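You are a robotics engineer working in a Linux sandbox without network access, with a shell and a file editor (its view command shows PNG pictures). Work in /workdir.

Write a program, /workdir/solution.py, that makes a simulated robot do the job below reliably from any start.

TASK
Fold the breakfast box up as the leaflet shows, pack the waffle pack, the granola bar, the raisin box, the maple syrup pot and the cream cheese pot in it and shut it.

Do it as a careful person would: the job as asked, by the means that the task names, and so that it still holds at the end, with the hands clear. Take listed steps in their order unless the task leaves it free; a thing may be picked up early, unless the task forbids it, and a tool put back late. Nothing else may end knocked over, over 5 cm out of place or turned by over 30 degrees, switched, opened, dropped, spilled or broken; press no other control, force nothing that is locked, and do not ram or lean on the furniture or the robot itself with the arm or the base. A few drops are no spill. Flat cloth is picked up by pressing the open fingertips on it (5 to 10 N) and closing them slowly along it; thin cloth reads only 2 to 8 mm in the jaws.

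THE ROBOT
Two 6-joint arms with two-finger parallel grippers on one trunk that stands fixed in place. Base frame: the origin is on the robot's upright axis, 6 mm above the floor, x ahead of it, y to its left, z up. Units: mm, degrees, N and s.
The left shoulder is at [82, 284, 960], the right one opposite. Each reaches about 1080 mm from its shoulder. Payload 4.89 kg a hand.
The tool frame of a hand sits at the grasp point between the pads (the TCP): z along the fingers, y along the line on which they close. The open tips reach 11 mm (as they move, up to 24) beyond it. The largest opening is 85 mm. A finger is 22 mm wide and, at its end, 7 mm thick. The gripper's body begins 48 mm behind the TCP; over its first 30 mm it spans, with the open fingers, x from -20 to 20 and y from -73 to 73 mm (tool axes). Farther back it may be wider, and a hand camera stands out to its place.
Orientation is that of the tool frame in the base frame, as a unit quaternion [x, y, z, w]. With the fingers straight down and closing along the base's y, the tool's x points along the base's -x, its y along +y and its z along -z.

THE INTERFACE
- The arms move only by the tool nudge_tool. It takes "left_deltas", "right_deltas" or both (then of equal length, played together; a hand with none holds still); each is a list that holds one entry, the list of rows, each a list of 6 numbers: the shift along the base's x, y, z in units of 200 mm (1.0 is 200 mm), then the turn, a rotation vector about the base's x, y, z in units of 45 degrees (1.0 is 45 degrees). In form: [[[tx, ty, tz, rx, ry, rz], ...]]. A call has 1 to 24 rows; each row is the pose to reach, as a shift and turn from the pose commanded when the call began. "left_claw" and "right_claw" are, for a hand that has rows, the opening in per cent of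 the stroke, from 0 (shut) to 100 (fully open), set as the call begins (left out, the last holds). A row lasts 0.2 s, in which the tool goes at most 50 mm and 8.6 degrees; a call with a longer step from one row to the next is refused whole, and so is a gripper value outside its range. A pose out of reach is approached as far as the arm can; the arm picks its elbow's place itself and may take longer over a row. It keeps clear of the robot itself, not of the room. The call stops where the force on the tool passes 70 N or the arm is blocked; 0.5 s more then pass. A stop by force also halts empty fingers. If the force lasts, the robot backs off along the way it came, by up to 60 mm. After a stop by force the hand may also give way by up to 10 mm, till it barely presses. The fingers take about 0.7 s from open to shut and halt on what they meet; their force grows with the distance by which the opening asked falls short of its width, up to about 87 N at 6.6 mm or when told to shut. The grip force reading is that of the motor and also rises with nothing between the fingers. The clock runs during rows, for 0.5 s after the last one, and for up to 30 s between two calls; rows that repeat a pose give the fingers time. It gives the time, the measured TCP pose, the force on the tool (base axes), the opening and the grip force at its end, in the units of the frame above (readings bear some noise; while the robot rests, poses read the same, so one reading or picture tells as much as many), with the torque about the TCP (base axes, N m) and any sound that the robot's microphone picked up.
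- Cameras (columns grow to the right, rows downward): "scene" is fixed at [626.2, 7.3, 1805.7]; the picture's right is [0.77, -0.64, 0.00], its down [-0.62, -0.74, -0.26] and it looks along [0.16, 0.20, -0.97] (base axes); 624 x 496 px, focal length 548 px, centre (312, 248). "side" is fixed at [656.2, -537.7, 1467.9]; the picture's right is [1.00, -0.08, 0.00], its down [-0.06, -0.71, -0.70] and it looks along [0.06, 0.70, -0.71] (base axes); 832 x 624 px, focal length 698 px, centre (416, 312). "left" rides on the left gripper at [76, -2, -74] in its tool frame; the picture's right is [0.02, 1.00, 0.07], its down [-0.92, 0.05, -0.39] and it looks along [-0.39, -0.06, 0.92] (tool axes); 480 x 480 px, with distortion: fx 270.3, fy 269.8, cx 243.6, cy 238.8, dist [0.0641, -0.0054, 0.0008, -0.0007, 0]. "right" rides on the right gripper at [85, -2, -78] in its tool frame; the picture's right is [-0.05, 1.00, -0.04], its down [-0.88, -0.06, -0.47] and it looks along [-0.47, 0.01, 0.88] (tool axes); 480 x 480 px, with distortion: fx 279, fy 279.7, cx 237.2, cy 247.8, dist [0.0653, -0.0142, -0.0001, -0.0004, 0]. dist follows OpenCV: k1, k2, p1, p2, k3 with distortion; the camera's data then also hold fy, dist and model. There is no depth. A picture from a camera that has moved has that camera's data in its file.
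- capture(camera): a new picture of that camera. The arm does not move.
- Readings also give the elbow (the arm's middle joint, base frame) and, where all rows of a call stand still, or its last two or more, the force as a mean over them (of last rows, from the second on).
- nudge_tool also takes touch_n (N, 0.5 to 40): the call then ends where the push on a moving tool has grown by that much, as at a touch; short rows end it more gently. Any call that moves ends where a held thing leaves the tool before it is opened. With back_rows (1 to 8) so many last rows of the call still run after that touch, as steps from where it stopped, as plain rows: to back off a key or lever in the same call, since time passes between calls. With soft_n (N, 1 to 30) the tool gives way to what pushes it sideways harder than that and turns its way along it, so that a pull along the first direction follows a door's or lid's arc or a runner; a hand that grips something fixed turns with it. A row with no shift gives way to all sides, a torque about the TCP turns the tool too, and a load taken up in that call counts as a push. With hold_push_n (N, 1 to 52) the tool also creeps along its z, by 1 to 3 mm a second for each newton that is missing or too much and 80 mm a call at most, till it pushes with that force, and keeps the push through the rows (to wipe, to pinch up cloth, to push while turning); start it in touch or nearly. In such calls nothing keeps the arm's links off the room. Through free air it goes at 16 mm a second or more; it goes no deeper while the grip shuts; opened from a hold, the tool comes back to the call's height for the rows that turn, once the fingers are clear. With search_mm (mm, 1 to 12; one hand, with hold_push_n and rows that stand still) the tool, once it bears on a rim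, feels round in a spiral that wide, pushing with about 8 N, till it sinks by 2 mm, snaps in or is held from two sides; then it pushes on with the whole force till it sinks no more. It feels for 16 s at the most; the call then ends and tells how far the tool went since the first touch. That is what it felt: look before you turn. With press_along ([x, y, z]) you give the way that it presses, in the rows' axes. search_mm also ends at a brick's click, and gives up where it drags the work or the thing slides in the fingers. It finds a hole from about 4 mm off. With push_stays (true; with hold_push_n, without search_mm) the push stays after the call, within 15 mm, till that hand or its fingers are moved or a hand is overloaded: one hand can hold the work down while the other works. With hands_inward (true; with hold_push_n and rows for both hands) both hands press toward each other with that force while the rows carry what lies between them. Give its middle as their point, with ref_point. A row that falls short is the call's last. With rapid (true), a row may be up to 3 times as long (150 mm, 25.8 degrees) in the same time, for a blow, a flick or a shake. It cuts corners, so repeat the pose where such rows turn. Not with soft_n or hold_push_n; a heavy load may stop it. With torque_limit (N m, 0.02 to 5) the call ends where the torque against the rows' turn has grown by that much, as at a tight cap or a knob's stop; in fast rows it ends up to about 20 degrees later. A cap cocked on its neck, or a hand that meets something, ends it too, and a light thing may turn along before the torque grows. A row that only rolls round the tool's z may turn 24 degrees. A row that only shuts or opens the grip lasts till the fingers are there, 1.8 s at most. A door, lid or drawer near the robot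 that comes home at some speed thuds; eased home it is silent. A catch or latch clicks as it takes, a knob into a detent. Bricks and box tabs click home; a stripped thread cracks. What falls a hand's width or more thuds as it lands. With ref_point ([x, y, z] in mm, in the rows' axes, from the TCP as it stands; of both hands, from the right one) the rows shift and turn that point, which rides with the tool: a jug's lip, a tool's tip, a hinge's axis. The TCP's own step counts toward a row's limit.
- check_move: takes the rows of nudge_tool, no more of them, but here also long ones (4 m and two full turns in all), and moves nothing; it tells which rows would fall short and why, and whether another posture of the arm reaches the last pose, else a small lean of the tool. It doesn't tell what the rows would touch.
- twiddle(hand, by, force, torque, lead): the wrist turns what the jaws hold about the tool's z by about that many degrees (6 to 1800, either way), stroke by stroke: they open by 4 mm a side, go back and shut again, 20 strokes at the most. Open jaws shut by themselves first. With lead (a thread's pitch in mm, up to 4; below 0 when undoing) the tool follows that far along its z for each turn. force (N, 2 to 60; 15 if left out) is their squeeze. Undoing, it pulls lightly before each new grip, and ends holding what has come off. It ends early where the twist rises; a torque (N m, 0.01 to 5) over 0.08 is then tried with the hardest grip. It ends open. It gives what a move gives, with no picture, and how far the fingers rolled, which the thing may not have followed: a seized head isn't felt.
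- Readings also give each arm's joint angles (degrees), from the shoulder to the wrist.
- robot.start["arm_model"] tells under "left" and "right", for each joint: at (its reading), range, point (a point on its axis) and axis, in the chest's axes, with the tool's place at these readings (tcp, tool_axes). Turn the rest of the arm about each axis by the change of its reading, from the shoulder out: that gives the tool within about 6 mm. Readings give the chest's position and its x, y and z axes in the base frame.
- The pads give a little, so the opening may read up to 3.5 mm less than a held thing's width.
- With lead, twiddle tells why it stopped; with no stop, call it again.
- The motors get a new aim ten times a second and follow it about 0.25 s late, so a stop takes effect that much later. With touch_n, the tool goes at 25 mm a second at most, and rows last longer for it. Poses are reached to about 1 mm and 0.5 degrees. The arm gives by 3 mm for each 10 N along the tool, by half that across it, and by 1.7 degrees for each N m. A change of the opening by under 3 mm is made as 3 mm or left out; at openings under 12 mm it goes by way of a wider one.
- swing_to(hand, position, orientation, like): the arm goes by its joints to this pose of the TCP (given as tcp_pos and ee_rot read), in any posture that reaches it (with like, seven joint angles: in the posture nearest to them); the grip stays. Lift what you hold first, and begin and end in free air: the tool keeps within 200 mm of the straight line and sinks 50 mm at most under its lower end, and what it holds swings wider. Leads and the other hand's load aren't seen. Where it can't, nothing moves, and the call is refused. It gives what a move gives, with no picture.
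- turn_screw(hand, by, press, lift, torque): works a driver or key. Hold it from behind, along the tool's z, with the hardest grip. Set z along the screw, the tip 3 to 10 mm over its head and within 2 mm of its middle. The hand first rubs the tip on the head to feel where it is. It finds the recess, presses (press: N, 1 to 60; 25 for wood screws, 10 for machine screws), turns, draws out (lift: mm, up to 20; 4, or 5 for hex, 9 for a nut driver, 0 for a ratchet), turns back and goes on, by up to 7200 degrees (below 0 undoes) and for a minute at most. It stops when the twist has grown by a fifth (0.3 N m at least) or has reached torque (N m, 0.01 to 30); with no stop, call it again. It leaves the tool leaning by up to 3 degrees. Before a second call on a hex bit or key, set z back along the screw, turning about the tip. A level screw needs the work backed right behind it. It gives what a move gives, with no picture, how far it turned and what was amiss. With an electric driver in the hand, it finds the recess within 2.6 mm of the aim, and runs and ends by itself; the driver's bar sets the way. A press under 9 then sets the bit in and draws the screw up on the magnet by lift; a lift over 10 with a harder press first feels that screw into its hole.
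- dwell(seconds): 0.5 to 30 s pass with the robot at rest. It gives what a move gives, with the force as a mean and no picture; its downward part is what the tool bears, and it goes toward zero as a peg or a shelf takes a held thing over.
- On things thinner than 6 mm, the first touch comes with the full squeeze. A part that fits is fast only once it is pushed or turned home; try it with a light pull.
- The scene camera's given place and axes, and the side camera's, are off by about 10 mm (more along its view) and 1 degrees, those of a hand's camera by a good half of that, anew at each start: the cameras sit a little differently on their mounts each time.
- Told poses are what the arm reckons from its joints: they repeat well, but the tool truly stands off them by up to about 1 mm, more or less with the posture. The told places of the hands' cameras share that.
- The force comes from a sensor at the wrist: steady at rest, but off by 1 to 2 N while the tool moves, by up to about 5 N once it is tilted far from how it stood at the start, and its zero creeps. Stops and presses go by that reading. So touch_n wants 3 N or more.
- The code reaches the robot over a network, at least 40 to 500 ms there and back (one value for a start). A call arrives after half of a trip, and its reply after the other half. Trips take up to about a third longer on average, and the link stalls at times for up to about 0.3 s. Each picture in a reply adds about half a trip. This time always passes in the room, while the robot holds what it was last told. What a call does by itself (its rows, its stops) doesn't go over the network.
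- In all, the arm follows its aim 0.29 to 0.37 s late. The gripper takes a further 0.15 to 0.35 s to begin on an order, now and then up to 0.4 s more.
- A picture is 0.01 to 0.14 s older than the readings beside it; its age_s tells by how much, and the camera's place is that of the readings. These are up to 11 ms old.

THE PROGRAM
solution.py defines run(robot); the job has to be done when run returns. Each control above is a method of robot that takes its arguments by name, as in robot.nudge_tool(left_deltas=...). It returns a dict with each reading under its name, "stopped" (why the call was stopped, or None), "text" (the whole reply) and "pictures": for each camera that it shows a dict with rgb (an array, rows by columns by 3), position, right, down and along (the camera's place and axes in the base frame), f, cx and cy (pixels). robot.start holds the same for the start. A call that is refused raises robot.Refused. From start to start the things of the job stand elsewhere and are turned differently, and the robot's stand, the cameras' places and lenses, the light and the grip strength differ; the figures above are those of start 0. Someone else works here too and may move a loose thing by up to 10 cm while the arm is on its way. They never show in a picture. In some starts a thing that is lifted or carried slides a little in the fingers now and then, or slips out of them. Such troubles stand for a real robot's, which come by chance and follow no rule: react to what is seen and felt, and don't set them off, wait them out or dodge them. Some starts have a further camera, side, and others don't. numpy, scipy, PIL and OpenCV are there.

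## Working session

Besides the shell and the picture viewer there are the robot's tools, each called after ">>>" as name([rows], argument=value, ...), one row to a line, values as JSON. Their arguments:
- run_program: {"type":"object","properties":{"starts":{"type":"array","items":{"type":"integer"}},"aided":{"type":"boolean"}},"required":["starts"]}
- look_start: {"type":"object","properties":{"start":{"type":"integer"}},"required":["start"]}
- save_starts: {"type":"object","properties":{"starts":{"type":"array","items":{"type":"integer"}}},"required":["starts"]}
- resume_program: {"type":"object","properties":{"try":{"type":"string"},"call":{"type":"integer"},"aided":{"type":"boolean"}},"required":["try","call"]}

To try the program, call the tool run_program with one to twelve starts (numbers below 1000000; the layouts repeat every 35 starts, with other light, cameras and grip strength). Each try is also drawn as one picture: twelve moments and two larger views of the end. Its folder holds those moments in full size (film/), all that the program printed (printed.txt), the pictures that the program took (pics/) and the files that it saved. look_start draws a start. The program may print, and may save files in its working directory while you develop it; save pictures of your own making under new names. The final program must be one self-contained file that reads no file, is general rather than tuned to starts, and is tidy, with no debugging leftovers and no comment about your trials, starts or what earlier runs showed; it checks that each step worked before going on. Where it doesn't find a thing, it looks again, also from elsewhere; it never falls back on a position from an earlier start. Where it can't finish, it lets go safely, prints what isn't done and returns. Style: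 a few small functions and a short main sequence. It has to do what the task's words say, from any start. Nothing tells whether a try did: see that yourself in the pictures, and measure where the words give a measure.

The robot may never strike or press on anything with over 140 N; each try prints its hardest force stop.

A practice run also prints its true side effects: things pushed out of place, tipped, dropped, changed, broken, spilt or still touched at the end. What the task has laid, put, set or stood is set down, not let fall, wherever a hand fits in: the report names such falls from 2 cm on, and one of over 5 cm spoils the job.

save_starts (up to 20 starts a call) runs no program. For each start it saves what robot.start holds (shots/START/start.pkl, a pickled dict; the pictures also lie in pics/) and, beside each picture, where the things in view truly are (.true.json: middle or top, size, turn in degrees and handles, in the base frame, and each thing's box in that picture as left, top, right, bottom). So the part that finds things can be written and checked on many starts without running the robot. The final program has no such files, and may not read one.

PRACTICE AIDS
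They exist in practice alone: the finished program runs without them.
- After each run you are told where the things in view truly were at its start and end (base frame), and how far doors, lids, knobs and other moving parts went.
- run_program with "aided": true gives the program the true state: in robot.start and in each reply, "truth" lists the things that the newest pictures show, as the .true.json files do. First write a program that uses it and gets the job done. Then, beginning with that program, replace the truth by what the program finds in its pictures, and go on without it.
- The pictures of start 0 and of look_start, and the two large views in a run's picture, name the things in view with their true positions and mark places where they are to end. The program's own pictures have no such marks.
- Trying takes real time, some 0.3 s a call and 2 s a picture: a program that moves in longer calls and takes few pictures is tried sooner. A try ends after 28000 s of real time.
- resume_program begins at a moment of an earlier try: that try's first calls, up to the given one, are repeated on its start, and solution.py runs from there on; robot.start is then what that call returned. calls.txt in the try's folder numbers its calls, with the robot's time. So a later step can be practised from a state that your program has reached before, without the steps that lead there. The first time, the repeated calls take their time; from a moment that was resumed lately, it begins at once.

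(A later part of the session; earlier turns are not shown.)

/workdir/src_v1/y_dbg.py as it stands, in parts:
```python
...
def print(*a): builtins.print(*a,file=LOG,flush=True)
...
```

```bash
cd /workdir && sed -n 740,1020p solution.py
```

```text
SLOTS = {   # x, y and heading in the box: room for the fingers between the items, and for wings and flap at the walls
    "raisin box": (-15, 60, 0), "waffle pack": (-45, -19, 90), "granola bar": (15, -19, 90),
    "cream cheese pot": (62, 35, 0), "maple syrup pot": (62, -30, 0)}
WORK_AREA = vec(*[(x, y, 0) for y in range(-204, 364, 9) for x in np.linspace(-1, 1, 30) * (102 if y < -150 else 155 if y < -90 else 175)])


def slot(box, item):
    return [box.child(*SLOTS[item.name], item.usual[2] + 3)]


def gripper(gap):
    """Points on the outside of the fingers, the body and the camera, from the middle of the tips."""
    back = np.arange(0, 86, 3.5)
    x, y = np.interp(back, [38, 45], [11, 20]), gap / 2 + np.interp(back, [0, 18, 49, 85], [7, 9, 22, 42])
    return np.vstack([np.c_[a * x, b * y, -back] for a in (-1, 0, 1) for b in (-1, 1)]
                     + [(a, b, -d) for a, d in ((100, 85), (-60, 100)) for b in (-25, 0, 25)])


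class Grasp:
    """A way to hold an item: the camera's bearing on it, the lean away from the camera and the shift along it."""

    def __init__(self, hand, item, camera, lean, along):
        across = 0 if item.size[0] < 60 and (camera + 45) % 180 > 90 else 1
        self.skew = 0 if item.round else abs((camera + 90 * across) % 180 - 90)
        self.hand, self.item, self.rot = hand, item, attitude(camera, camera + 180, lean)
        self.least, skew, tilt = item.size[across], np.radians(min(self.skew, 60)), np.radians(abs(lean))
        self.width = self.least / np.cos(skew) + 22 * np.tan(skew)
        self.tip = fingertip(min(self.width, 85)) - 6 * Z
        self.point = vec(along, 0, 4 + 11 * np.sin(tilt) + 6 * np.cos(tilt) - item.usual[2])
        self.cost = abs(lean) + 2 * self.skew + abs(along) + 4 * hand.side + 3 * (1 - across)

    def room(self, frame, things, play):
        """How far the opened hand stays off other things when the item lies at a frame; below 0 if out of reach."""
        if not self.hand.reaches(frame, (self.point, self.rot), (self.point + 70 * Z, self.rot), tip=self.tip):
            return -1
        points = frame.world(self.point + self.rot.apply(gripper(self.width + play) + 6 * Z))
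        return min(8, *(thing.room(points) for thing in things if thing is not self.item))


def plan_move(hands, item, targets, exact, box, food=()):
    """The plainest grasp that serves both where the item lies and at a target; an exact one keeps its heading."""
    things, leans = [box, *food], range(-20, 51, 10)
    grasps = [Grasp(hand, item, camera, lean, along) for hand in hands for camera in range(0, 360, 10)
              for lean in (leans[1:4] if hand.side > 0 and box.angles["front wall"] else leans)     # the arm crosses the box
              for along in ((0, -25, 25) if item.size[0] > 60 else (0,))]
    rooms = {grasp: grasp.room(item, things, 12) for grasp in grasps
             if (grasp.cost < 30 and not grasp.skew if exact else grasp.skew <= 30)}
    for grasp in sorted((grasp for grasp in rooms if rooms[grasp] > 0), key=lambda g: g.cost - 3 * rooms[g]):
        for target in targets:
            turned = [target.child(0, 0, yaw) for yaw in range(0, 360, 180 if exact and not item.round else 10)]
            best = max(turned, key=lambda frame: grasp.room(frame, things, 6))
            if grasp.room(best, things, 6) > 0:
                return grasp, best
    return None


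def squeeze(grasp):
    """Tries ever smaller openings until the item is just held; the jaws make no fine steps, so they open in between."""
    for gap in np.arange(grasp.width + 1.5, grasp.least - 7, -0.25):
        grasp.hand.shift(gap=gap + 4)
        grasp.hand.grip(gap)
        if grasp.hand.holds():
            return True
    return False


def transfer(grasp, target):
    """Picks the item up and sets it down at the target, unless a last look shows that it has been moved."""
    hand, item, pose, tip = grasp.hand, grasp.item, (grasp.point, grasp.rot), grasp.tip
    lift = 78 if target.origin[2] > item.origin[2] + 1 else 42
    hand.fly(item, grasp.point + 30 * Z, grasp.rot, tip=tip, gap=grasp.width + 12)
    hand.wait(0.5)
    if not item.lies_still(hand.view()):
        return hand.rise(70)
    if hand.move(item, pose, tip=tip, step=2, touch_n=4) and squeeze(grasp):
        hand.shift(5 * Z, step=2)
        hand.fly(target, grasp.point + 30 * Z, grasp.rot, tip=tip, height=lift, step=25)
        hand.move(target, pose, tip=tip, step=2, touch_n=4)
        item.put(target.origin, target.yaw)
    hand.grip(grasp.width + 6)
    hand.rise(70)


class Table:
    """The food on the table, and the two hands that move it."""

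    def __init__(self, hands, box, edge):
        self.hands, self.box, self.edge, self.food = hands, box, edge, [Item(name) for name in SLOTS]
        self.end = 0.0      # how far along its edge the table goes to the right

    def take_over(self, hand):
        for other in self.hands:
            if other is not hand:
                other.park()
        return hand

    def look(self, point, distance, roll=0):
        spot = vec(*point[:2], self.edge.origin[2])
        hand = max(self.hands, key=lambda hand: min(hand.posture(spot, DOWN)[0], -20) - 20 * hand.side)
        return self.take_over(hand).look(spot, distance, roll + 15 - 15 * hand.side), spot

    def scan(self, items):
        """Looks all over the table, and again from other sides, until the items are found."""
        for roll, ys in ((0, (-450, -230)), (50, (-450, -250, -50, 150))):
            looks = [self.look(self.edge.world((x, y, 0)), 260, roll) for y in ys for x in (130, 310)]
            items = [item for item in items if not item.spot(looks, 260)]
            if not items:
                return [view for view, _ in looks]
        raise Failed(f"the {items[0].name} was not found")

    def find(self, item):
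        """Measures an item from close by."""
        for roll in (0, 40, -40):
            if item.spot([self.look(item.origin, 130, roll)], 130):
                return
            if roll > 0:
                self.scan([item])
        raise Failed(f"the {item.name} could not be made out")

    def move(self, item, targets, exact=False):
        plan = plan_move(self.hands, item, targets, exact, self.box, self.food)
        if plan:
            self.take_over(plan[0].hand)
            transfer(*plan)
            self.find(item)
        return bool(plan)

    def put_aside(self, item, keep_off):
        """Moves an item to the nearest place within easy reach where it has room all round."""
        spots = [self.edge.child(x, y, 0, item.usual[2]) for x in range(65, 340, 10) for y in np.arange(self.end + 70, 0, 10)]
        others = np.vstack([keep_off] + [other.world(other.outline()) for other in self.food if other is not item])
        spots = [spot for spot in spots if self.hands[1].posture(spot.origin, DOWN)[0] > 15
                 and np.hypot(*(others - spot.origin).T[:2]).min() > np.hypot(*item.size[:2]) / 2 + 14]
        self.move(item, sorted(spots, key=lambda spot: np.linalg.norm(spot.origin - item.origin))[:60:3])

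    def clear(self, places):
        """Finds the food, picks the place with the least of it in the blank's way, and fetches what is in the way or far off."""
        end = find_edge(self.edge.child(250, -420, 90), self.scan(self.food))
        self.end = self.edge.local(end.origin)[1]
        swept = {place: np.vstack([frame.world(WORK_AREA) for frame in self.box.toward(place)]) for place in places}
        place = min(places, key=lambda place: sum(item.room(swept[place]) < 5 for item in self.food))
        tray = Box(place.child(*SETBACK).origin, place.yaw)
        tray.angles.update({"front wall": 90, "back wall": 30})
        for item in 3 * self.food:
            if item.room(swept[place]) < 5 or not plan_move(self.hands, item, slot(tray, item), True, tray):
                self.find(item)
                self.put_aside(item, swept[place])
        return place

    def packed(self, item):
        x, y, _ = self.box.local(item.world(item.outline())).T
        return abs(x).max() < 92 and -78 < y.min() and y.max() < 89

    def pack(self):
        for item in 3 * list(np.repeat(self.food, 2)):
            if not self.packed(item):
                locate(self.take_over(self.hands[1]), self.box)
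                self.find(item)
                if not self.move(item, slot(self.box, item), exact=True):
                    self.put_aside(item, self.box.world(WORK_AREA))
        if not all(map(self.packed, self.food)):
            raise Failed("not in the box: " + ", ".join(item.name for item in self.food if not self.packed(item)))


# ---------------------------------------------------------------- back wall and lid

COVER = {"back wall", "lid", "flap", "left wing", "right wing"}


def lid_sprung_back(right, box):
    """Measures how far up the back wall stays by itself; only the shut lid holds it upright."""
    box.loose, box.angles["back wall"] = set(COVER), 35
    box.angles["back wall"] = crease_angle(right, box, "back wall", range(0, 70, 3), 0, 40)
    return box.angles["back wall"]


def raise_back_wall(left, right, box):
    """Lifts the lid where it overhangs the table and creases the back wall upright."""
    locate(right, box)
    right.press(box.child(0, 10), attitude(180, -100, 25))
    corner, under = box.crease("back wall").child(0, 118), attitude(90, 30, 50)
    way = [((235, 20, -30), under)] + [(arc(194, a, 32 - a / 3.6), under) for a in np.linspace(0, 95, 17)]
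    left.fly(corner, *way[0], gap=0)
    left.move(corner, *way)
    left.wait(7)
    left.move(corner, *way[::-1])
    left.park()
    right.rise()
    if lid_sprung_back(right, box) < 15:
        raise Failed("the back wall did not go up")


def fold_lid(left, right, box):
    """Tips the box onto its lid, stands the wings and the flap up, and tips it back."""
    locate(right, box)
    right.press(box.child(0, 186), attitude(180, -110, 28), above=85)
    box.loose, box.angles["back wall"] = set(PANELS) - COVER, 0
    fold_panel(left, box, "right wing", 0, 1, 158)
    fold_panel(left, box, "left wing", 0, -1, 158)
    fold_panel(left, box, "flap", 0, 1, 120)
    left.park()
    right.park()
    left.press(box.child(0, 20), attitude(180, 100, 25), 10, above=65)
    left.park()
    if lid_sprung_back(right, box) < 15:
        raise Failed("the box did not tip back onto its base")


def push_upright(left, box):
    """Gets behind the half-raised lid and pushes it upright."""
    way = [((x, 0, 35), attitude(90, 0, 55)) for x in (280, 205)]
    way += [(arc(205, a, np.interp(a, [25, 70], [15, 6])), attitude(90, 0, 58 - a / 7)) for a in np.linspace(20, 90, 12)]
    left.fly(box.crease("back wall"), *way[0], gap=0, height=230)
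    left.move(box.crease("back wall"), *way)


def shut(left, right, box):
    """One finger brings the lid down while the other backs the wall; the right hand tucks the flap in."""
    def on_lid(angle):
        point = arc(72, 90 + angle, np.interp(angle, [0, 60], [4.5, 1])) + 53.1 * Z
        return point, attitude(90, 0, min(48, np.degrees(np.arccos((2.5 - point[0]) / 85))))

    left.park()
    locate(right, box)
    crease, tip, rot = box.crease("back wall"), fingertip(85, -1), attitude(180, -90, 50)
    right.press(box.child(0, -84, z=53), rot, 20, above=14)
    push_upright(left, box)
    left.move(crease, ((45, 0, 135), attitude(90, 0, 48)))
    left.grip(85)
    left.move(crease, *map(on_lid, range(0, 61, 4)), tip=tip)
    right.rise(10)
    right.move(box, ((0, -125, 72), rot))
    left.move(crease, on_lid(66), on_lid(72), tip=tip)
    right.move(box, *[((0, y, z), rot) for y, z in ((-105, 80), (-92, 74), (-80, 71))], step=5)
    left.move(crease, on_lid(80), tip=tip, step=2)
    right.move(box, *[((0, y, z), rot) for y, z in ((-120, 70), (-120, 35), (-101, 35))])
    left.move(crease, on_lid(85), on_lid(90), tip=tip, step=2)
    left.wait(7)
    left.shift(crease.rot.apply((15, 0, 15)))
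    right.move(box, ((0, -130, 35), rot))
    left.park()
    box.angles.update(dict.fromkeys(box.loose, 90))
    box.loose = set()
    if crease_angle(right, box, "lid", range(50, 96, 2)) < 84:
        raise Failed("the lid did not stay down")


# ---------------------------------------------------------------- the job

def let_go(hand):
    """Opens the fingers a little and takes the hand clear."""
    try:
        if hand.holds():
            hand.grip(hand.gap() + 15)
        hand.park()
    except (Failed, hand.robot.Refused) as trouble:
        print(f"The {hand.name} hand could not be parked: {trouble}")


def run(robot):
    readings = dict(robot.start)
    left, right = hands = Hand(robot, "left", readings), Hand(robot, "right", readings)
    to_do = ["folding the box", "packing the food", "shutting the box"]
    try:
        box, edge = survey(left, right)
        table = Table(hands, box, edge)
        place = table.clear(folding_places(right, edge))
        fold_tray(left, right, box, place)
        raise_back_wall(left, right, box)
        drag(right, box, place.child(*SETBACK), 0, -88, attitude(180))
        fold_lid(left, right, box)
        to_do.pop(0)
        table.pack()
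        to_do.pop(0)
        shut(left, right, box)
        print("The box is folded, packed and shut.")
    except (Failed, robot.Refused) as trouble:
        print(f"Not done: {', '.join(to_do)}; {trouble}")
    for hand in hands:
        let_go(hand)
```

```bash
cd /workdir; ls; cat sm; cat bf
```

```text
bd
bf
core.py
dbg.py
dev.py
e1.py
e2.py
e3.py
e4.py
e5.py
ends.pkl
f1.py
f2.py
final_v2.py
g1.py
g2.py
g3.py
g3_pinch.py
g3_shut.py
g4.py
g5.py
g6.py
g7.py
g8.py
g9.py
k1.py
k2.py
k3.py
layouts.pkl
lg
lib.py
lib2.py
lp
m.py
main.py
mont.py
mont2.py
ortho.py
parts.py
pics
pn
rp.py
runs
shots
sm
solution.py
src
src_v1
start0
t1.py
t10.py
t11.py
t12.py
t13.py
t14.py
t15.py
t16.py
t2.py
t3.py
t4.py
t5.py
t6.py
t7.py
t8.py
t8b.py
t9.py
v
vis0.py
#!/bin/bash
# sm run : short summary of each start
for d in /workdir/runs/$1_*; do echo "${d##*_} $(grep -c '^plan.*[0-9] (' $d/log.txt) moves; gf $(grep -oP 'ask.*gf\K\d+' $d/log.txt | tr '\n' ' '); seen $(grep -oP 'seen \K\d+' $d/log.txt | tr '\n' ' '); minloc $(grep -oP 'locate . \K\S+' $d/log.txt | sort | head -1); $(tail -1 $d/log.txt | cut -c1-150)"; grep '!' $d/log.txt | grep -vE 'held thing|click' | cut -c1-90 | head -${2:-4}; done
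#!/usr/bin/env python3
# final build -> solution.py
import glob,ast
s=''.join(l for f in sorted(glob.glob('/workdir/src/[a-w]*.py'))+['/workdir/main.py'] for l in open(f) if not l.rstrip().endswith('#D'))
s=s.replace('if share > agreement','if fit(box, [view]) > agreement').replace('if share > 0.7','if fit(box, views, [left.mount, right.mount]) > 0.7')
s=open('/workdir/src/head.txt').read()+s
ast.parse(s); assert 'log(' not in s and 'Spy' not in s and 'open(' not in s
open('/workdir/solution.py','w').write(s); print(s.count('\n'),'lines')
```

```bash
cd /workdir && ls runs | tail -25; for r in runs/054_195 runs/055_207 runs/055_208; do ls -d $r* ; done; ls runs/*055*208*; python3 - <<'E'
import glob,json
for s in (195,207,208):
    d=[x for x in glob.glob('/workdir/runs/05[45]_*') if x.endswith(str(s))][0]
    last={}
    for i,l in enumerate(open(d+'/truth.jsonl')):
        t=json.loads(l)
        tt=t['truth'] if isinstance(t,dict) and 'truth' in t else t
        if i==0: print(str(t)[:600])
    print(d,i)
E
```

```text
049_start176
050_start176
051_start176
052_start176
053_start176
054_start187
054_start188
054_start191
054_start193
054_start194
054_start195
054_start196
054_start198
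055_start177
055_start189
055_start199
055_start200
055_start201
055_start202
055_start204
055_start205
055_start206
055_start207
055_start208
055_start209
calls.txt
film
film.png
log.txt
pics
printed.txt
solution.py
truth.jsonl
[0, {'breakfast box': {'name': 'breakfast box', 'centre': [762.0, 246.0, 747.0], 'size': [203.0, 183.0, 3.0], 'yaw': -3.0, 'tilt': 0, 'foot_top_z': [746.0, 749.0]}, 'waffle pack': {'name': 'waffle pack', 'centre': [895.0, -142.0, 755.0], 'size': [101.0, 50.0, 19.0], 'yaw': 105.0, 'tilt': 0, 'foot_top_z': [746.0, 765.0]}, 'breakfast box inside': {'name': 'breakfast box inside', 'top': [762.0, 247.0, 749.0], 'size': [176.0, 146.0], 'yaw': -3.0}, 'granola bar': {'name': 'granola bar', 'centre': [763.0, -41.0, 755.0], 'size': [103.0, 33.0, 18.0], 'yaw': 110.0, 'tilt': 0, 'foot_top_z': [746.0, 764.
/workdir/runs/054_start195 61
[0, {'breakfast box': {'name': 'breakfast box', 'centre': [770.0, 272.0, 734.0], 'size': [203.0, 183.0, 3.0], 'yaw': 19.0, 'tilt': 0, 'foot_top_z': [732.0, 735.0]}, 'waffle pack': {'name': 'waffle pack', 'centre': [803.0, -191.0, 742.0], 'size': [96.0, 48.0, 19.0], 'yaw': 154.0, 'tilt': 0, 'foot_top_z': [732.0, 751.0]}, 'breakfast box inside': {'name': 'breakfast box inside', 'top': [770.0, 274.0, 735.0], 'size': [176.0, 146.0], 'yaw': 19.0}, 'granola bar': {'name': 'granola bar', 'centre': [1022.0, -215.0, 741.0], 'size': [104.0, 33.0, 18.0], 'yaw': 149.0, 'tilt': 0, 'foot_top_z': [732.0, 750
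/workdir/runs/055_start207 55
[0, {'breakfast box': {'name': 'breakfast box', 'centre': [753.0, 340.0, 742.0], 'size': [203.0, 183.0, 3.0], 'yaw': 23.0, 'tilt': 0, 'foot_top_z': [741.0, 744.0]}, 'waffle pack': {'name': 'waffle pack', 'centre': [673.0, -185.0, 750.0], 'size': [96.0, 48.0, 19.0], 'yaw': -107.0, 'tilt': 0, 'foot_top_z': [741.0, 760.0]}, 'breakfast box inside': {'name': 'breakfast box inside', 'top': [752.0, 342.0, 744.0], 'size': [176.0, 146.0], 'yaw': 23.0}, 'granola bar': {'name': 'granola bar', 'centre': [873.0, -47.0, 750.0], 'size': [103.0, 33.0, 17.0], 'yaw': -136.0, 'tilt': 0, 'foot_top_z': [741.0, 758
/workdir/runs/055_start208 58ls: cannot access 'runs/054_195*': No such file or directory
ls: cannot access 'runs/055_207*': No such file or directory
ls: cannot access 'runs/055_208*': No such file or directory
```

```bash
cd /workdir && cat t16.py
```

```text
import json,glob,re,sys,numpy as np
for d in sorted(sum([glob.glob(f'runs/{r}_*') for r in sys.argv[1:]],[])):
    try: rows=[json.loads(l) for l in open(d+'/truth.jsonl')]
    except: continue
    lg=open(d+'/log.txt').read().split('\n'); plans=[]; cur=None
    for l in lg:
        if l.startswith('plan'): cur=l.split()[1]
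        m=re.match(r'(\d+) down gap',l)
        if m: plans.append((cur,int(m[1])))
        m=re.match(r'(\d+) drag',l)
        if m: plans.append(('breakfast',int(m[1])))
    last={}; out=[]
    for row in rows:
        n,T=row[:2]; now=row[2] if len(row)>2 else T
        for k in now:
            if k.startswith('breakfast box '): continue
            c=np.array(T[k]['centre'])
            if k in last and np.linalg.norm(c-last[k][1])>6 and not any(p==k.split()[0] and last[k][0]<=m<=n for p,m in plans): out.append((k[:6],last[k][0],n,(c-last[k][1]).round().tolist()))
            last[k]=(n,c)
    print(d[5:],out)
```

```bash
cd /workdir && python3 - <<'E'
import glob,json,numpy as np
for d in sorted(glob.glob('/workdir/runs/05[45]_*')):
    rows=[json.loads(l) for l in open(d+'/truth.jsonl')]
    T=rows[-1][1]
    b=T['breakfast box']; a=np.radians(b['yaw']); R=np.array([[np.cos(a),np.sin(a)],[-np.sin(a),np.cos(a)]])
    print(d[-12:], [(k[:4],(R@(np.array(T[k]['centre'][:2])-b['centre'][:2])).round().tolist(),T[k].get('tilt')) for k in T if not k.startswith('breakfast')])
E
```

```text
054_start187 [('waff', [-42.0, -22.0], 0), ('gran', [21.0, -20.0], 0), ('rais', [-10.0, 58.0], 0), ('mapl', [66.0, -31.0], 0), ('crea', [67.0, 34.0], 0)]
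054_start188 [('waff', [-46.0, -21.0], 0), ('gran', [15.0, -19.0], 0), ('rais', [-14.0, 59.0], 0), ('mapl', [61.0, -31.0], 0), ('crea', [63.0, 33.0], 0)]
054_start191 [('waff', [-45.0, -21.0], 0), ('gran', [14.0, -19.0], 0), ('rais', [-15.0, 60.0], 0), ('mapl', [61.0, -31.0], 0), ('crea', [63.0, 35.0], 0)]
054_start193 [('waff', [-44.0, -19.0], 0), ('gran', [16.0, -19.0], 0), ('rais', [-15.0, 62.0], 0), ('mapl', [62.0, -28.0], 0), ('crea', [62.0, 37.0], 0)]
054_start194 [('waff', [-44.0, -19.0], 0), ('gran', [16.0, -19.0], 0), ('rais', [-14.0, 60.0], 0), ('mapl', [63.0, -30.0], 0), ('crea', [63.0, 35.0], 0)]
054_start195 [('waff', [-44.0, -22.0], 0), ('gran', [15.0, -21.0], 0), ('rais', [-15.0, 59.0], 0), ('mapl', [62.0, -31.0], 0), ('crea', [63.0, 34.0], 0)]
054_start196 [('waff', [-43.0, -20.0], 0), ('gran', [16.0, -15.0], 0), ('rais', [-14.0, 61.0], 0), ('mapl', [65.0, -28.0], 0), ('crea', [62.0, 38.0], 0)]
054_start198 [('waff', [-45.0, -20.0], 0), ('gran', [15.0, -18.0], 0), ('rais', [-16.0, 57.0], 0), ('mapl', [62.0, -29.0], 0), ('crea', [62.0, 35.0], 0)]
055_start177 [('waff', [-43.0, -20.0], 0), ('gran', [17.0, -19.0], 0), ('rais', [-14.0, 60.0], 0), ('mapl', [64.0, -30.0], 0), ('crea', [62.0, 35.0], 0)]
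055_start189 [('waff', [-44.0, -21.0], 0), ('gran', [15.0, -19.0], 0), ('rais', [-15.0, 60.0], 0), ('mapl', [61.0, -31.0], 0), ('crea', [64.0, 35.0], 0)]
055_start199 [('waff', [-44.0, -20.0], 0), ('gran', [15.0, -19.0], 0), ('rais', [-14.0, 58.0], 0), ('mapl', [62.0, -31.0], 0), ('crea', [63.0, 34.0], 0)]
055_start200 [('waff', [-44.0, -20.0], 0), ('gran', [17.0, -18.0], 0), ('rais', [-15.0, 60.0], 0), ('mapl', [64.0, -29.0], 0), ('crea', [63.0, 36.0], 0)]
055_start201 [('waff', [-46.0, -20.0], 0), ('gran', [14.0, -17.0], 0), ('rais', [-15.0, 61.0], 0), ('mapl', [63.0, -31.0], 0), ('crea', [61.0, 35.0], 0)]
055_start202 [('waff', [-44.0, -22.0], 0), ('gran', [15.0, -20.0], 0), ('rais', [-14.0, 61.0], 0), ('mapl', [61.0, -31.0], 0), ('crea', [62.0, 34.0], 0)]
055_start204 [('waff', [-44.0, -18.0], 0), ('gran', [16.0, -19.0], 0), ('rais', [-15.0, 62.0], 0), ('mapl', [62.0, -29.0], 0), ('crea', [63.0, 36.0], 0)]
055_start205 [('waff', [-44.0, -22.0], 0), ('gran', [16.0, -19.0], 0), ('rais', [-14.0, 61.0], 0), ('mapl', [63.0, -29.0], 0), ('crea', [64.0, 36.0], 0)]
055_start206 [('waff', [-44.0, -20.0], 0), ('gran', [17.0, -17.0], 0), ('rais', [-14.0, 60.0], 0), ('mapl', [62.0, -30.0], 0), ('crea', [62.0, 35.0], 0)]
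055_start207 [('waff', [-44.0, -21.0], 0), ('gran', [16.0, -20.0], 0), ('rais', [-14.0, 60.0], 0), ('mapl', [62.0, -31.0], 0), ('crea', [64.0, 36.0], 0)]
055_start208 [('waff', [-44.0, -20.0], 0), ('gran', [16.0, -18.0], 0), ('rais', [-14.0, 60.0], 0), ('mapl', [62.0, -31.0], 0), ('crea', [64.0, 35.0], 0)]
055_start209 [('waff', [-44.0, -21.0], 0), ('gran', [16.0, -20.0], 0), ('rais', [-14.0, 59.0], 0), ('mapl', [63.0, -30.0], 0), ('crea', [62.0, 35.0], 0)]
```

>>> run_program(starts=[315,318,319,320,321,322,323,324,325,326,330,332])

```text
start 315: the program ran to its end; ended at 189 s after 88 calls; force stops 0; side effects: none; picture: runs/056_start315/film.png
truly, at the start (base frame, mm): breakfast box middle [710.0, 246.0, 736.0], turned 6.0 degrees; waffle pack middle [809.0, -193.0, 744.0], turned 14.0 degrees; breakfast box inside top [709.0, 248.0, 737.0], turned 6.0 degrees; granola bar middle [861.0, -39.0, 743.0], turned 70.0 degrees; raisin box middle [667.0, -111.0, 744.0], turned 52.0 degrees; maple syrup pot middle [768.0, -60.0, 743.0], turned -18.0 degrees; cream cheese pot middle [1035.0, 48.0, 743.0], turned -37.0 degrees; breakfast box left side middle [582.0, 234.0, 736.0], turned to 0.0 degrees (shut 90.0, open 0.0); breakfast box left back ear middle [571.0, 351.0, 736.0], turned to 0.0 degrees (shut 90.0, open 0.0); breakfast box back wall middle [698.0, 364.0, 736.0], turned to -0.0 degrees (shut 90.0, open 0.0); breakfast box left front ear middle [593.0, 117.0, 736.0], turned to -0.0 degrees (shut 90.0, open 0.0); breakfast box front wall middle [721.0, 129.0, 736.0], turned to -0.0 degrees (shut 90.0, open 0.0); breakfast box wall top middle [724.0, 99.0, 736.0], turned to -0.0 degrees (shut 90.0, open 0.0); breakfast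 box left lid wing middle [570.0, 469.0, 736.0], turned to 0.0 degrees (shut 90.0, open 0.0); breakfast box inner wall middle [727.0, 70.0, 736.0], turned to -0.0 degrees (shut 90.0, open 0.0); breakfast box right side middle [837.0, 259.0, 736.0], turned to 0.0 degrees (shut 90.0, open 0.0)
truly, at the end (base frame, mm): breakfast box middle [710.0, 246.0, 736.0], turned 6.0 degrees; waffle pack middle [809.0, -193.0, 744.0], turned 14.0 degrees; breakfast box inside top [709.0, 248.0, 737.0], turned 6.0 degrees; granola bar middle [861.0, -39.0, 743.0], turned 70.0 degrees; raisin box middle [667.0, -111.0, 744.0], turned 52.0 degrees; maple syrup pot middle [768.0, -60.0, 743.0], turned -18.0 degrees; cream cheese pot middle [1035.0, 48.0, 743.0], turned -37.0 degrees; breakfast box left lid wing middle [570.0, 469.0, 736.0], turned to 0.0 degrees (shut 90.0, open 0.0); breakfast box left back ear middle [571.0, 351.0, 736.0], turned to 0.0 degrees (shut 90.0, open 0.0); breakfast box lid middle [687.0, 477.0, 736.0], turned to -0.0 degrees (shut 90.0, open 0.0); breakfast box back wall middle [698.0, 364.0, 736.0], turned to 0.0 degrees (shut 90.0, open 0.0); breakfast box lid flap middle [677.0, 585.0, 736.0], turned to -0.0 degrees (shut 90.0, open 0.0); breakfast box left side middle [582.0, 234.0, 736.0], turned to 0.0 degrees (shut 90.0, open 0.0); breakfast box right lid wing middle [804.0, 491.0, 736.0], turned to 0.0 degrees (shut 90.0, open 0.0); breakfast box right back ear middle [826.0, 376.0, 736.0], turned to 0.0 degrees (shut 90.0, open 0.0)
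truly, parts that move: breakfast box left side turns from 90 (shut) to 0 (open) degrees: 0 at the start, 0 to 0 on the way, 0 at the end; breakfast box left back ear turns from 90 (shut) to 0 (open) degrees: 0 at the start, 0 to 0 on the way, 0 at the end; breakfast box back wall turns from 90 (shut) to 0 (open) degrees: -0 at the start, -0 to -0 on the way, 0 at the end; breakfast box left front ear turns from 90 (shut) to 0 (open) degrees: -0 at the start, -0 to -0 on the way, 0 at the end; breakfast box front wall turns from 90 (shut) to 0 (open) degrees: -0 at the start, -0 to -0 on the way, 0 at the end; breakfast box wall top turns from 90 (shut) to 0 (open) degrees: -0 at the start, -0 to -0 on the way, -0 at the end; breakfast box left lid wing turns from 90 (shut) to 0 (open) degrees: 0 at the start, 0 to 0 on the way, 0 at the end; breakfast box inner wall turns from 90 (shut) to 0 (open) degrees: -0 at the start, -0 to -0 on the way, -0 at the end
Not done: folding the box, packing the food, shutting the box; the cream cheese pot was not found

start 318: the program ran to its end; ended at 1354 s after 753 calls; force stops 0; side effects: none; picture: runs/056_start318/film.png
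truly, at the start (base frame, mm): breakfast box middle [751.0, 134.0, 750.0], turned 22.0 degrees; waffle pack middle [863.0, -221.0, 758.0], turned -30.0 degrees; breakfast box inside top [750.0, 135.0, 752.0], turned 22.0 degrees; granola bar middle [965.0, -111.0, 758.0], turned -8.0 degrees; raisin box middle [670.0, -134.0, 758.0], turned -126.0 degrees; maple syrup pot middle [795.0, -275.0, 759.0], turned -135.0 degrees; cream cheese pot middle [757.0, -137.0, 759.0], turned -154.0 degrees; breakfast box lid middle [664.0, 348.0, 750.0], turned to 0.0 degrees (shut 90.0, open 0.0); breakfast box back wall middle [706.0, 243.0, 750.0], turned to -0.0 degrees (shut 90.0, open 0.0); breakfast box left lid wing middle [553.0, 307.0, 750.0], turned to 0.0 degrees (shut 90.0, open 0.0); breakfast box left back ear middle [588.0, 195.0, 750.0], turned to 0.0 degrees (shut 90.0, open 0.0); breakfast box lid flap middle [623.0, 449.0, 750.0], turned to 0.0 degrees (shut 90.0, open 0.0); breakfast box right lid wing middle [772.0, 395.0, 750.0], turned to 0.0 degrees (shut 90.0, open 0.0); breakfast box right back ear middle [825.0, 290.0, 750.0], turned to 0.0 degrees (shut 90.0, open 0.0); breakfast box left side middle [632.0, 86.0, 750.0], turned to 0.0 degrees (shut 90.0, open 0.0); breakfast box right side middle [869.0, 182.0, 750.0], turned to 0.0 degrees (shut 90.0, open 0.0)
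truly, at the end (base frame, mm): breakfast box middle [718.0, 92.0, 750.0], turned -5.0 degrees; waffle pack middle [672.0, 74.0, 761.0], turned 85.0 degrees; breakfast box inside top [718.0, 93.0, 752.0], turned -5.0 degrees; granola bar middle [731.0, 70.0, 761.0], turned -95.0 degrees; maple syrup pot middle [777.0, 57.0, 762.0], turned -6.0 degrees; cream cheese pot middle [782.0, 123.0, 762.0], turned -6.0 degrees; breakfast box left back ear middle [653.0, 186.0, 777.0], turned to 89.5 degrees (shut 90.0, open 0.0); breakfast box back wall middle [725.0, 184.0, 777.0], turned to 87.6 degrees (shut 90.0, open 0.0); breakfast box left lid wing middle [623.0, 103.0, 783.0], turned to 94.0 degrees (shut 90.0, open 0.0); breakfast box left side middle [616.0, 100.0, 777.0], turned to 89.5 degrees (shut 90.0, open 0.0)
truly, parts that move: breakfast box lid turns from 90 (shut) to 0 (open) degrees: 0 at the start, -1.1 to 91.8 on the way, 91.8 at the end; breakfast box back wall turns from 90 (shut) to 0 (open) degrees: -0 at the start, -0 to 90.5 on the way, 87.6 at the end; breakfast box left lid wing turns from 90 (shut) to 0 (open) degrees: 0 at the start, 0 to 157.3 on the way, 94 at the end; breakfast box left back ear turns from 90 (shut) to 0 (open) degrees: 0 at the start, -14.2 to 147.4 on the way, 89.5 at the end; breakfast box lid flap turns from 90 (shut) to 0 (open) degrees: 0 at the start, 0 to 119.8 on the way, 87.8 at the end; breakfast box right lid wing turns from 90 (shut) to 0 (open) degrees: 0 at the start, 0 to 160.8 on the way, 95.1 at the end; breakfast box right back ear turns from 90 (shut) to 0 (open) degrees: 0 at the start, -38.3 to 146.9 on the way, 89.5 at the end; breakfast box left side turns from 90 (shut) to 0 (open) degrees: 0 at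 the start, 0 to 147.4 on the way, 89.5 at the end
The box is folded, packed and shut.

start 319: the program ran to its end; ended at 1910 s after 1080 calls; force stops 0; side effects: none; picture: runs/056_start319/film.png
truly, at the start (base frame, mm): breakfast box middle [781.0, 296.0, 751.0], turned -11.0 degrees; waffle pack middle [752.0, -205.0, 759.0], turned 119.0 degrees; breakfast box inside top [782.0, 298.0, 752.0], turned -11.0 degrees; granola bar middle [1017.0, 18.0, 759.0], turned -105.0 degrees; raisin box middle [756.0, 27.0, 758.0], turned 147.0 degrees; maple syrup pot middle [917.0, 49.0, 759.0], turned -124.0 degrees; cream cheese pot middle [831.0, -79.0, 759.0], turned 177.0 degrees; breakfast box left side middle [656.0, 322.0, 751.0], turned to 0.0 degrees (shut 90.0, open 0.0); breakfast box left back ear middle [679.0, 437.0, 751.0], turned to 0.0 degrees (shut 90.0, open 0.0); breakfast box left front ear middle [633.0, 206.0, 751.0], turned to -0.0 degrees (shut 90.0, open 0.0); breakfast box left lid wing middle [712.0, 550.0, 751.0], turned to 0.0 degrees (shut 90.0, open 0.0); breakfast box back wall middle [805.0, 412.0, 751.0], turned to -0.0 degrees (shut 90.0, open 0.0); breakfast box front wall middle [758.0, 180.0, 751.0], turned to -0.0 degrees (shut 90.0, open 0.0); breakfast box wall top middle [752.0, 151.0, 751.0], turned to -0.0 degrees (shut 90.0, open 0.0); breakfast box inner wall middle [747.0, 122.0, 751.0], turned to -0.0 degrees (shut 90.0, open 0.0); breakfast box lid middle [827.0, 523.0, 751.0], turned to 0.0 degrees (shut 90.0, open 0.0)
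truly, at the end (base frame, mm): breakfast box middle [741.0, 82.0, 751.0], turned 0.0 degrees; waffle pack middle [696.0, 61.0, 762.0], turned 90.0 degrees; breakfast box inside top [741.0, 83.0, 752.0], turned 0.0 degrees; granola bar middle [756.0, 62.0, 762.0], turned 90.0 degrees; raisin box middle [727.0, 143.0, 761.0], turned 179.0 degrees; maple syrup pot middle [802.0, 50.0, 762.0], turned 138.0 degrees; cream cheese pot middle [805.0, 116.0, 762.0], turned -171.0 degrees; breakfast box left back ear middle [669.0, 170.0, 778.0], turned to 89.4 degrees (shut 90.0, open 0.0); breakfast box back wall middle [742.0, 174.0, 777.0], turned to 87.5 degrees (shut 90.0, open 0.0)
truly, parts that move: breakfast box left side turns from 90 (shut) to 0 (open) degrees: 0 at the start, 0 to 146.9 on the way, 89.2 at the end; breakfast box left back ear turns from 90 (shut) to 0 (open) degrees: 0 at the start, -13 to 146.6 on the way, 89.4 at the end; breakfast box left front ear turns from 90 (shut) to 0 (open) degrees: -0 at the start, -28.1 to 146.4 on the way, 89.6 at the end; breakfast box left lid wing turns from 90 (shut) to 0 (open) degrees: 0 at the start, 0 to 158 on the way, 93.9 at the end; breakfast box back wall turns from 90 (shut) to 0 (open) degrees: -0 at the start, -0.2 to 90.5 on the way, 87.5 at the end; breakfast box front wall turns from 90 (shut) to 0 (open) degrees: -0 at the start, -0 to 90.5 on the way, 89.5 at the end; breakfast box wall top turns from 90 (shut) to 0 (open) degrees: -0 at the start, -0 to 98.3 on the way, 89.5 at the end; breakfast box inner wall turns from 90 (shut) to 0 (open) degrees: -0 at the start, -0 to 109.8 on the way, 89.7 at the end
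The box is folded, packed and shut.

start 320: the program ran to its end; ended at 1390 s after 777 calls; force stops 0; side effects: none; picture: runs/056_start320/film.png
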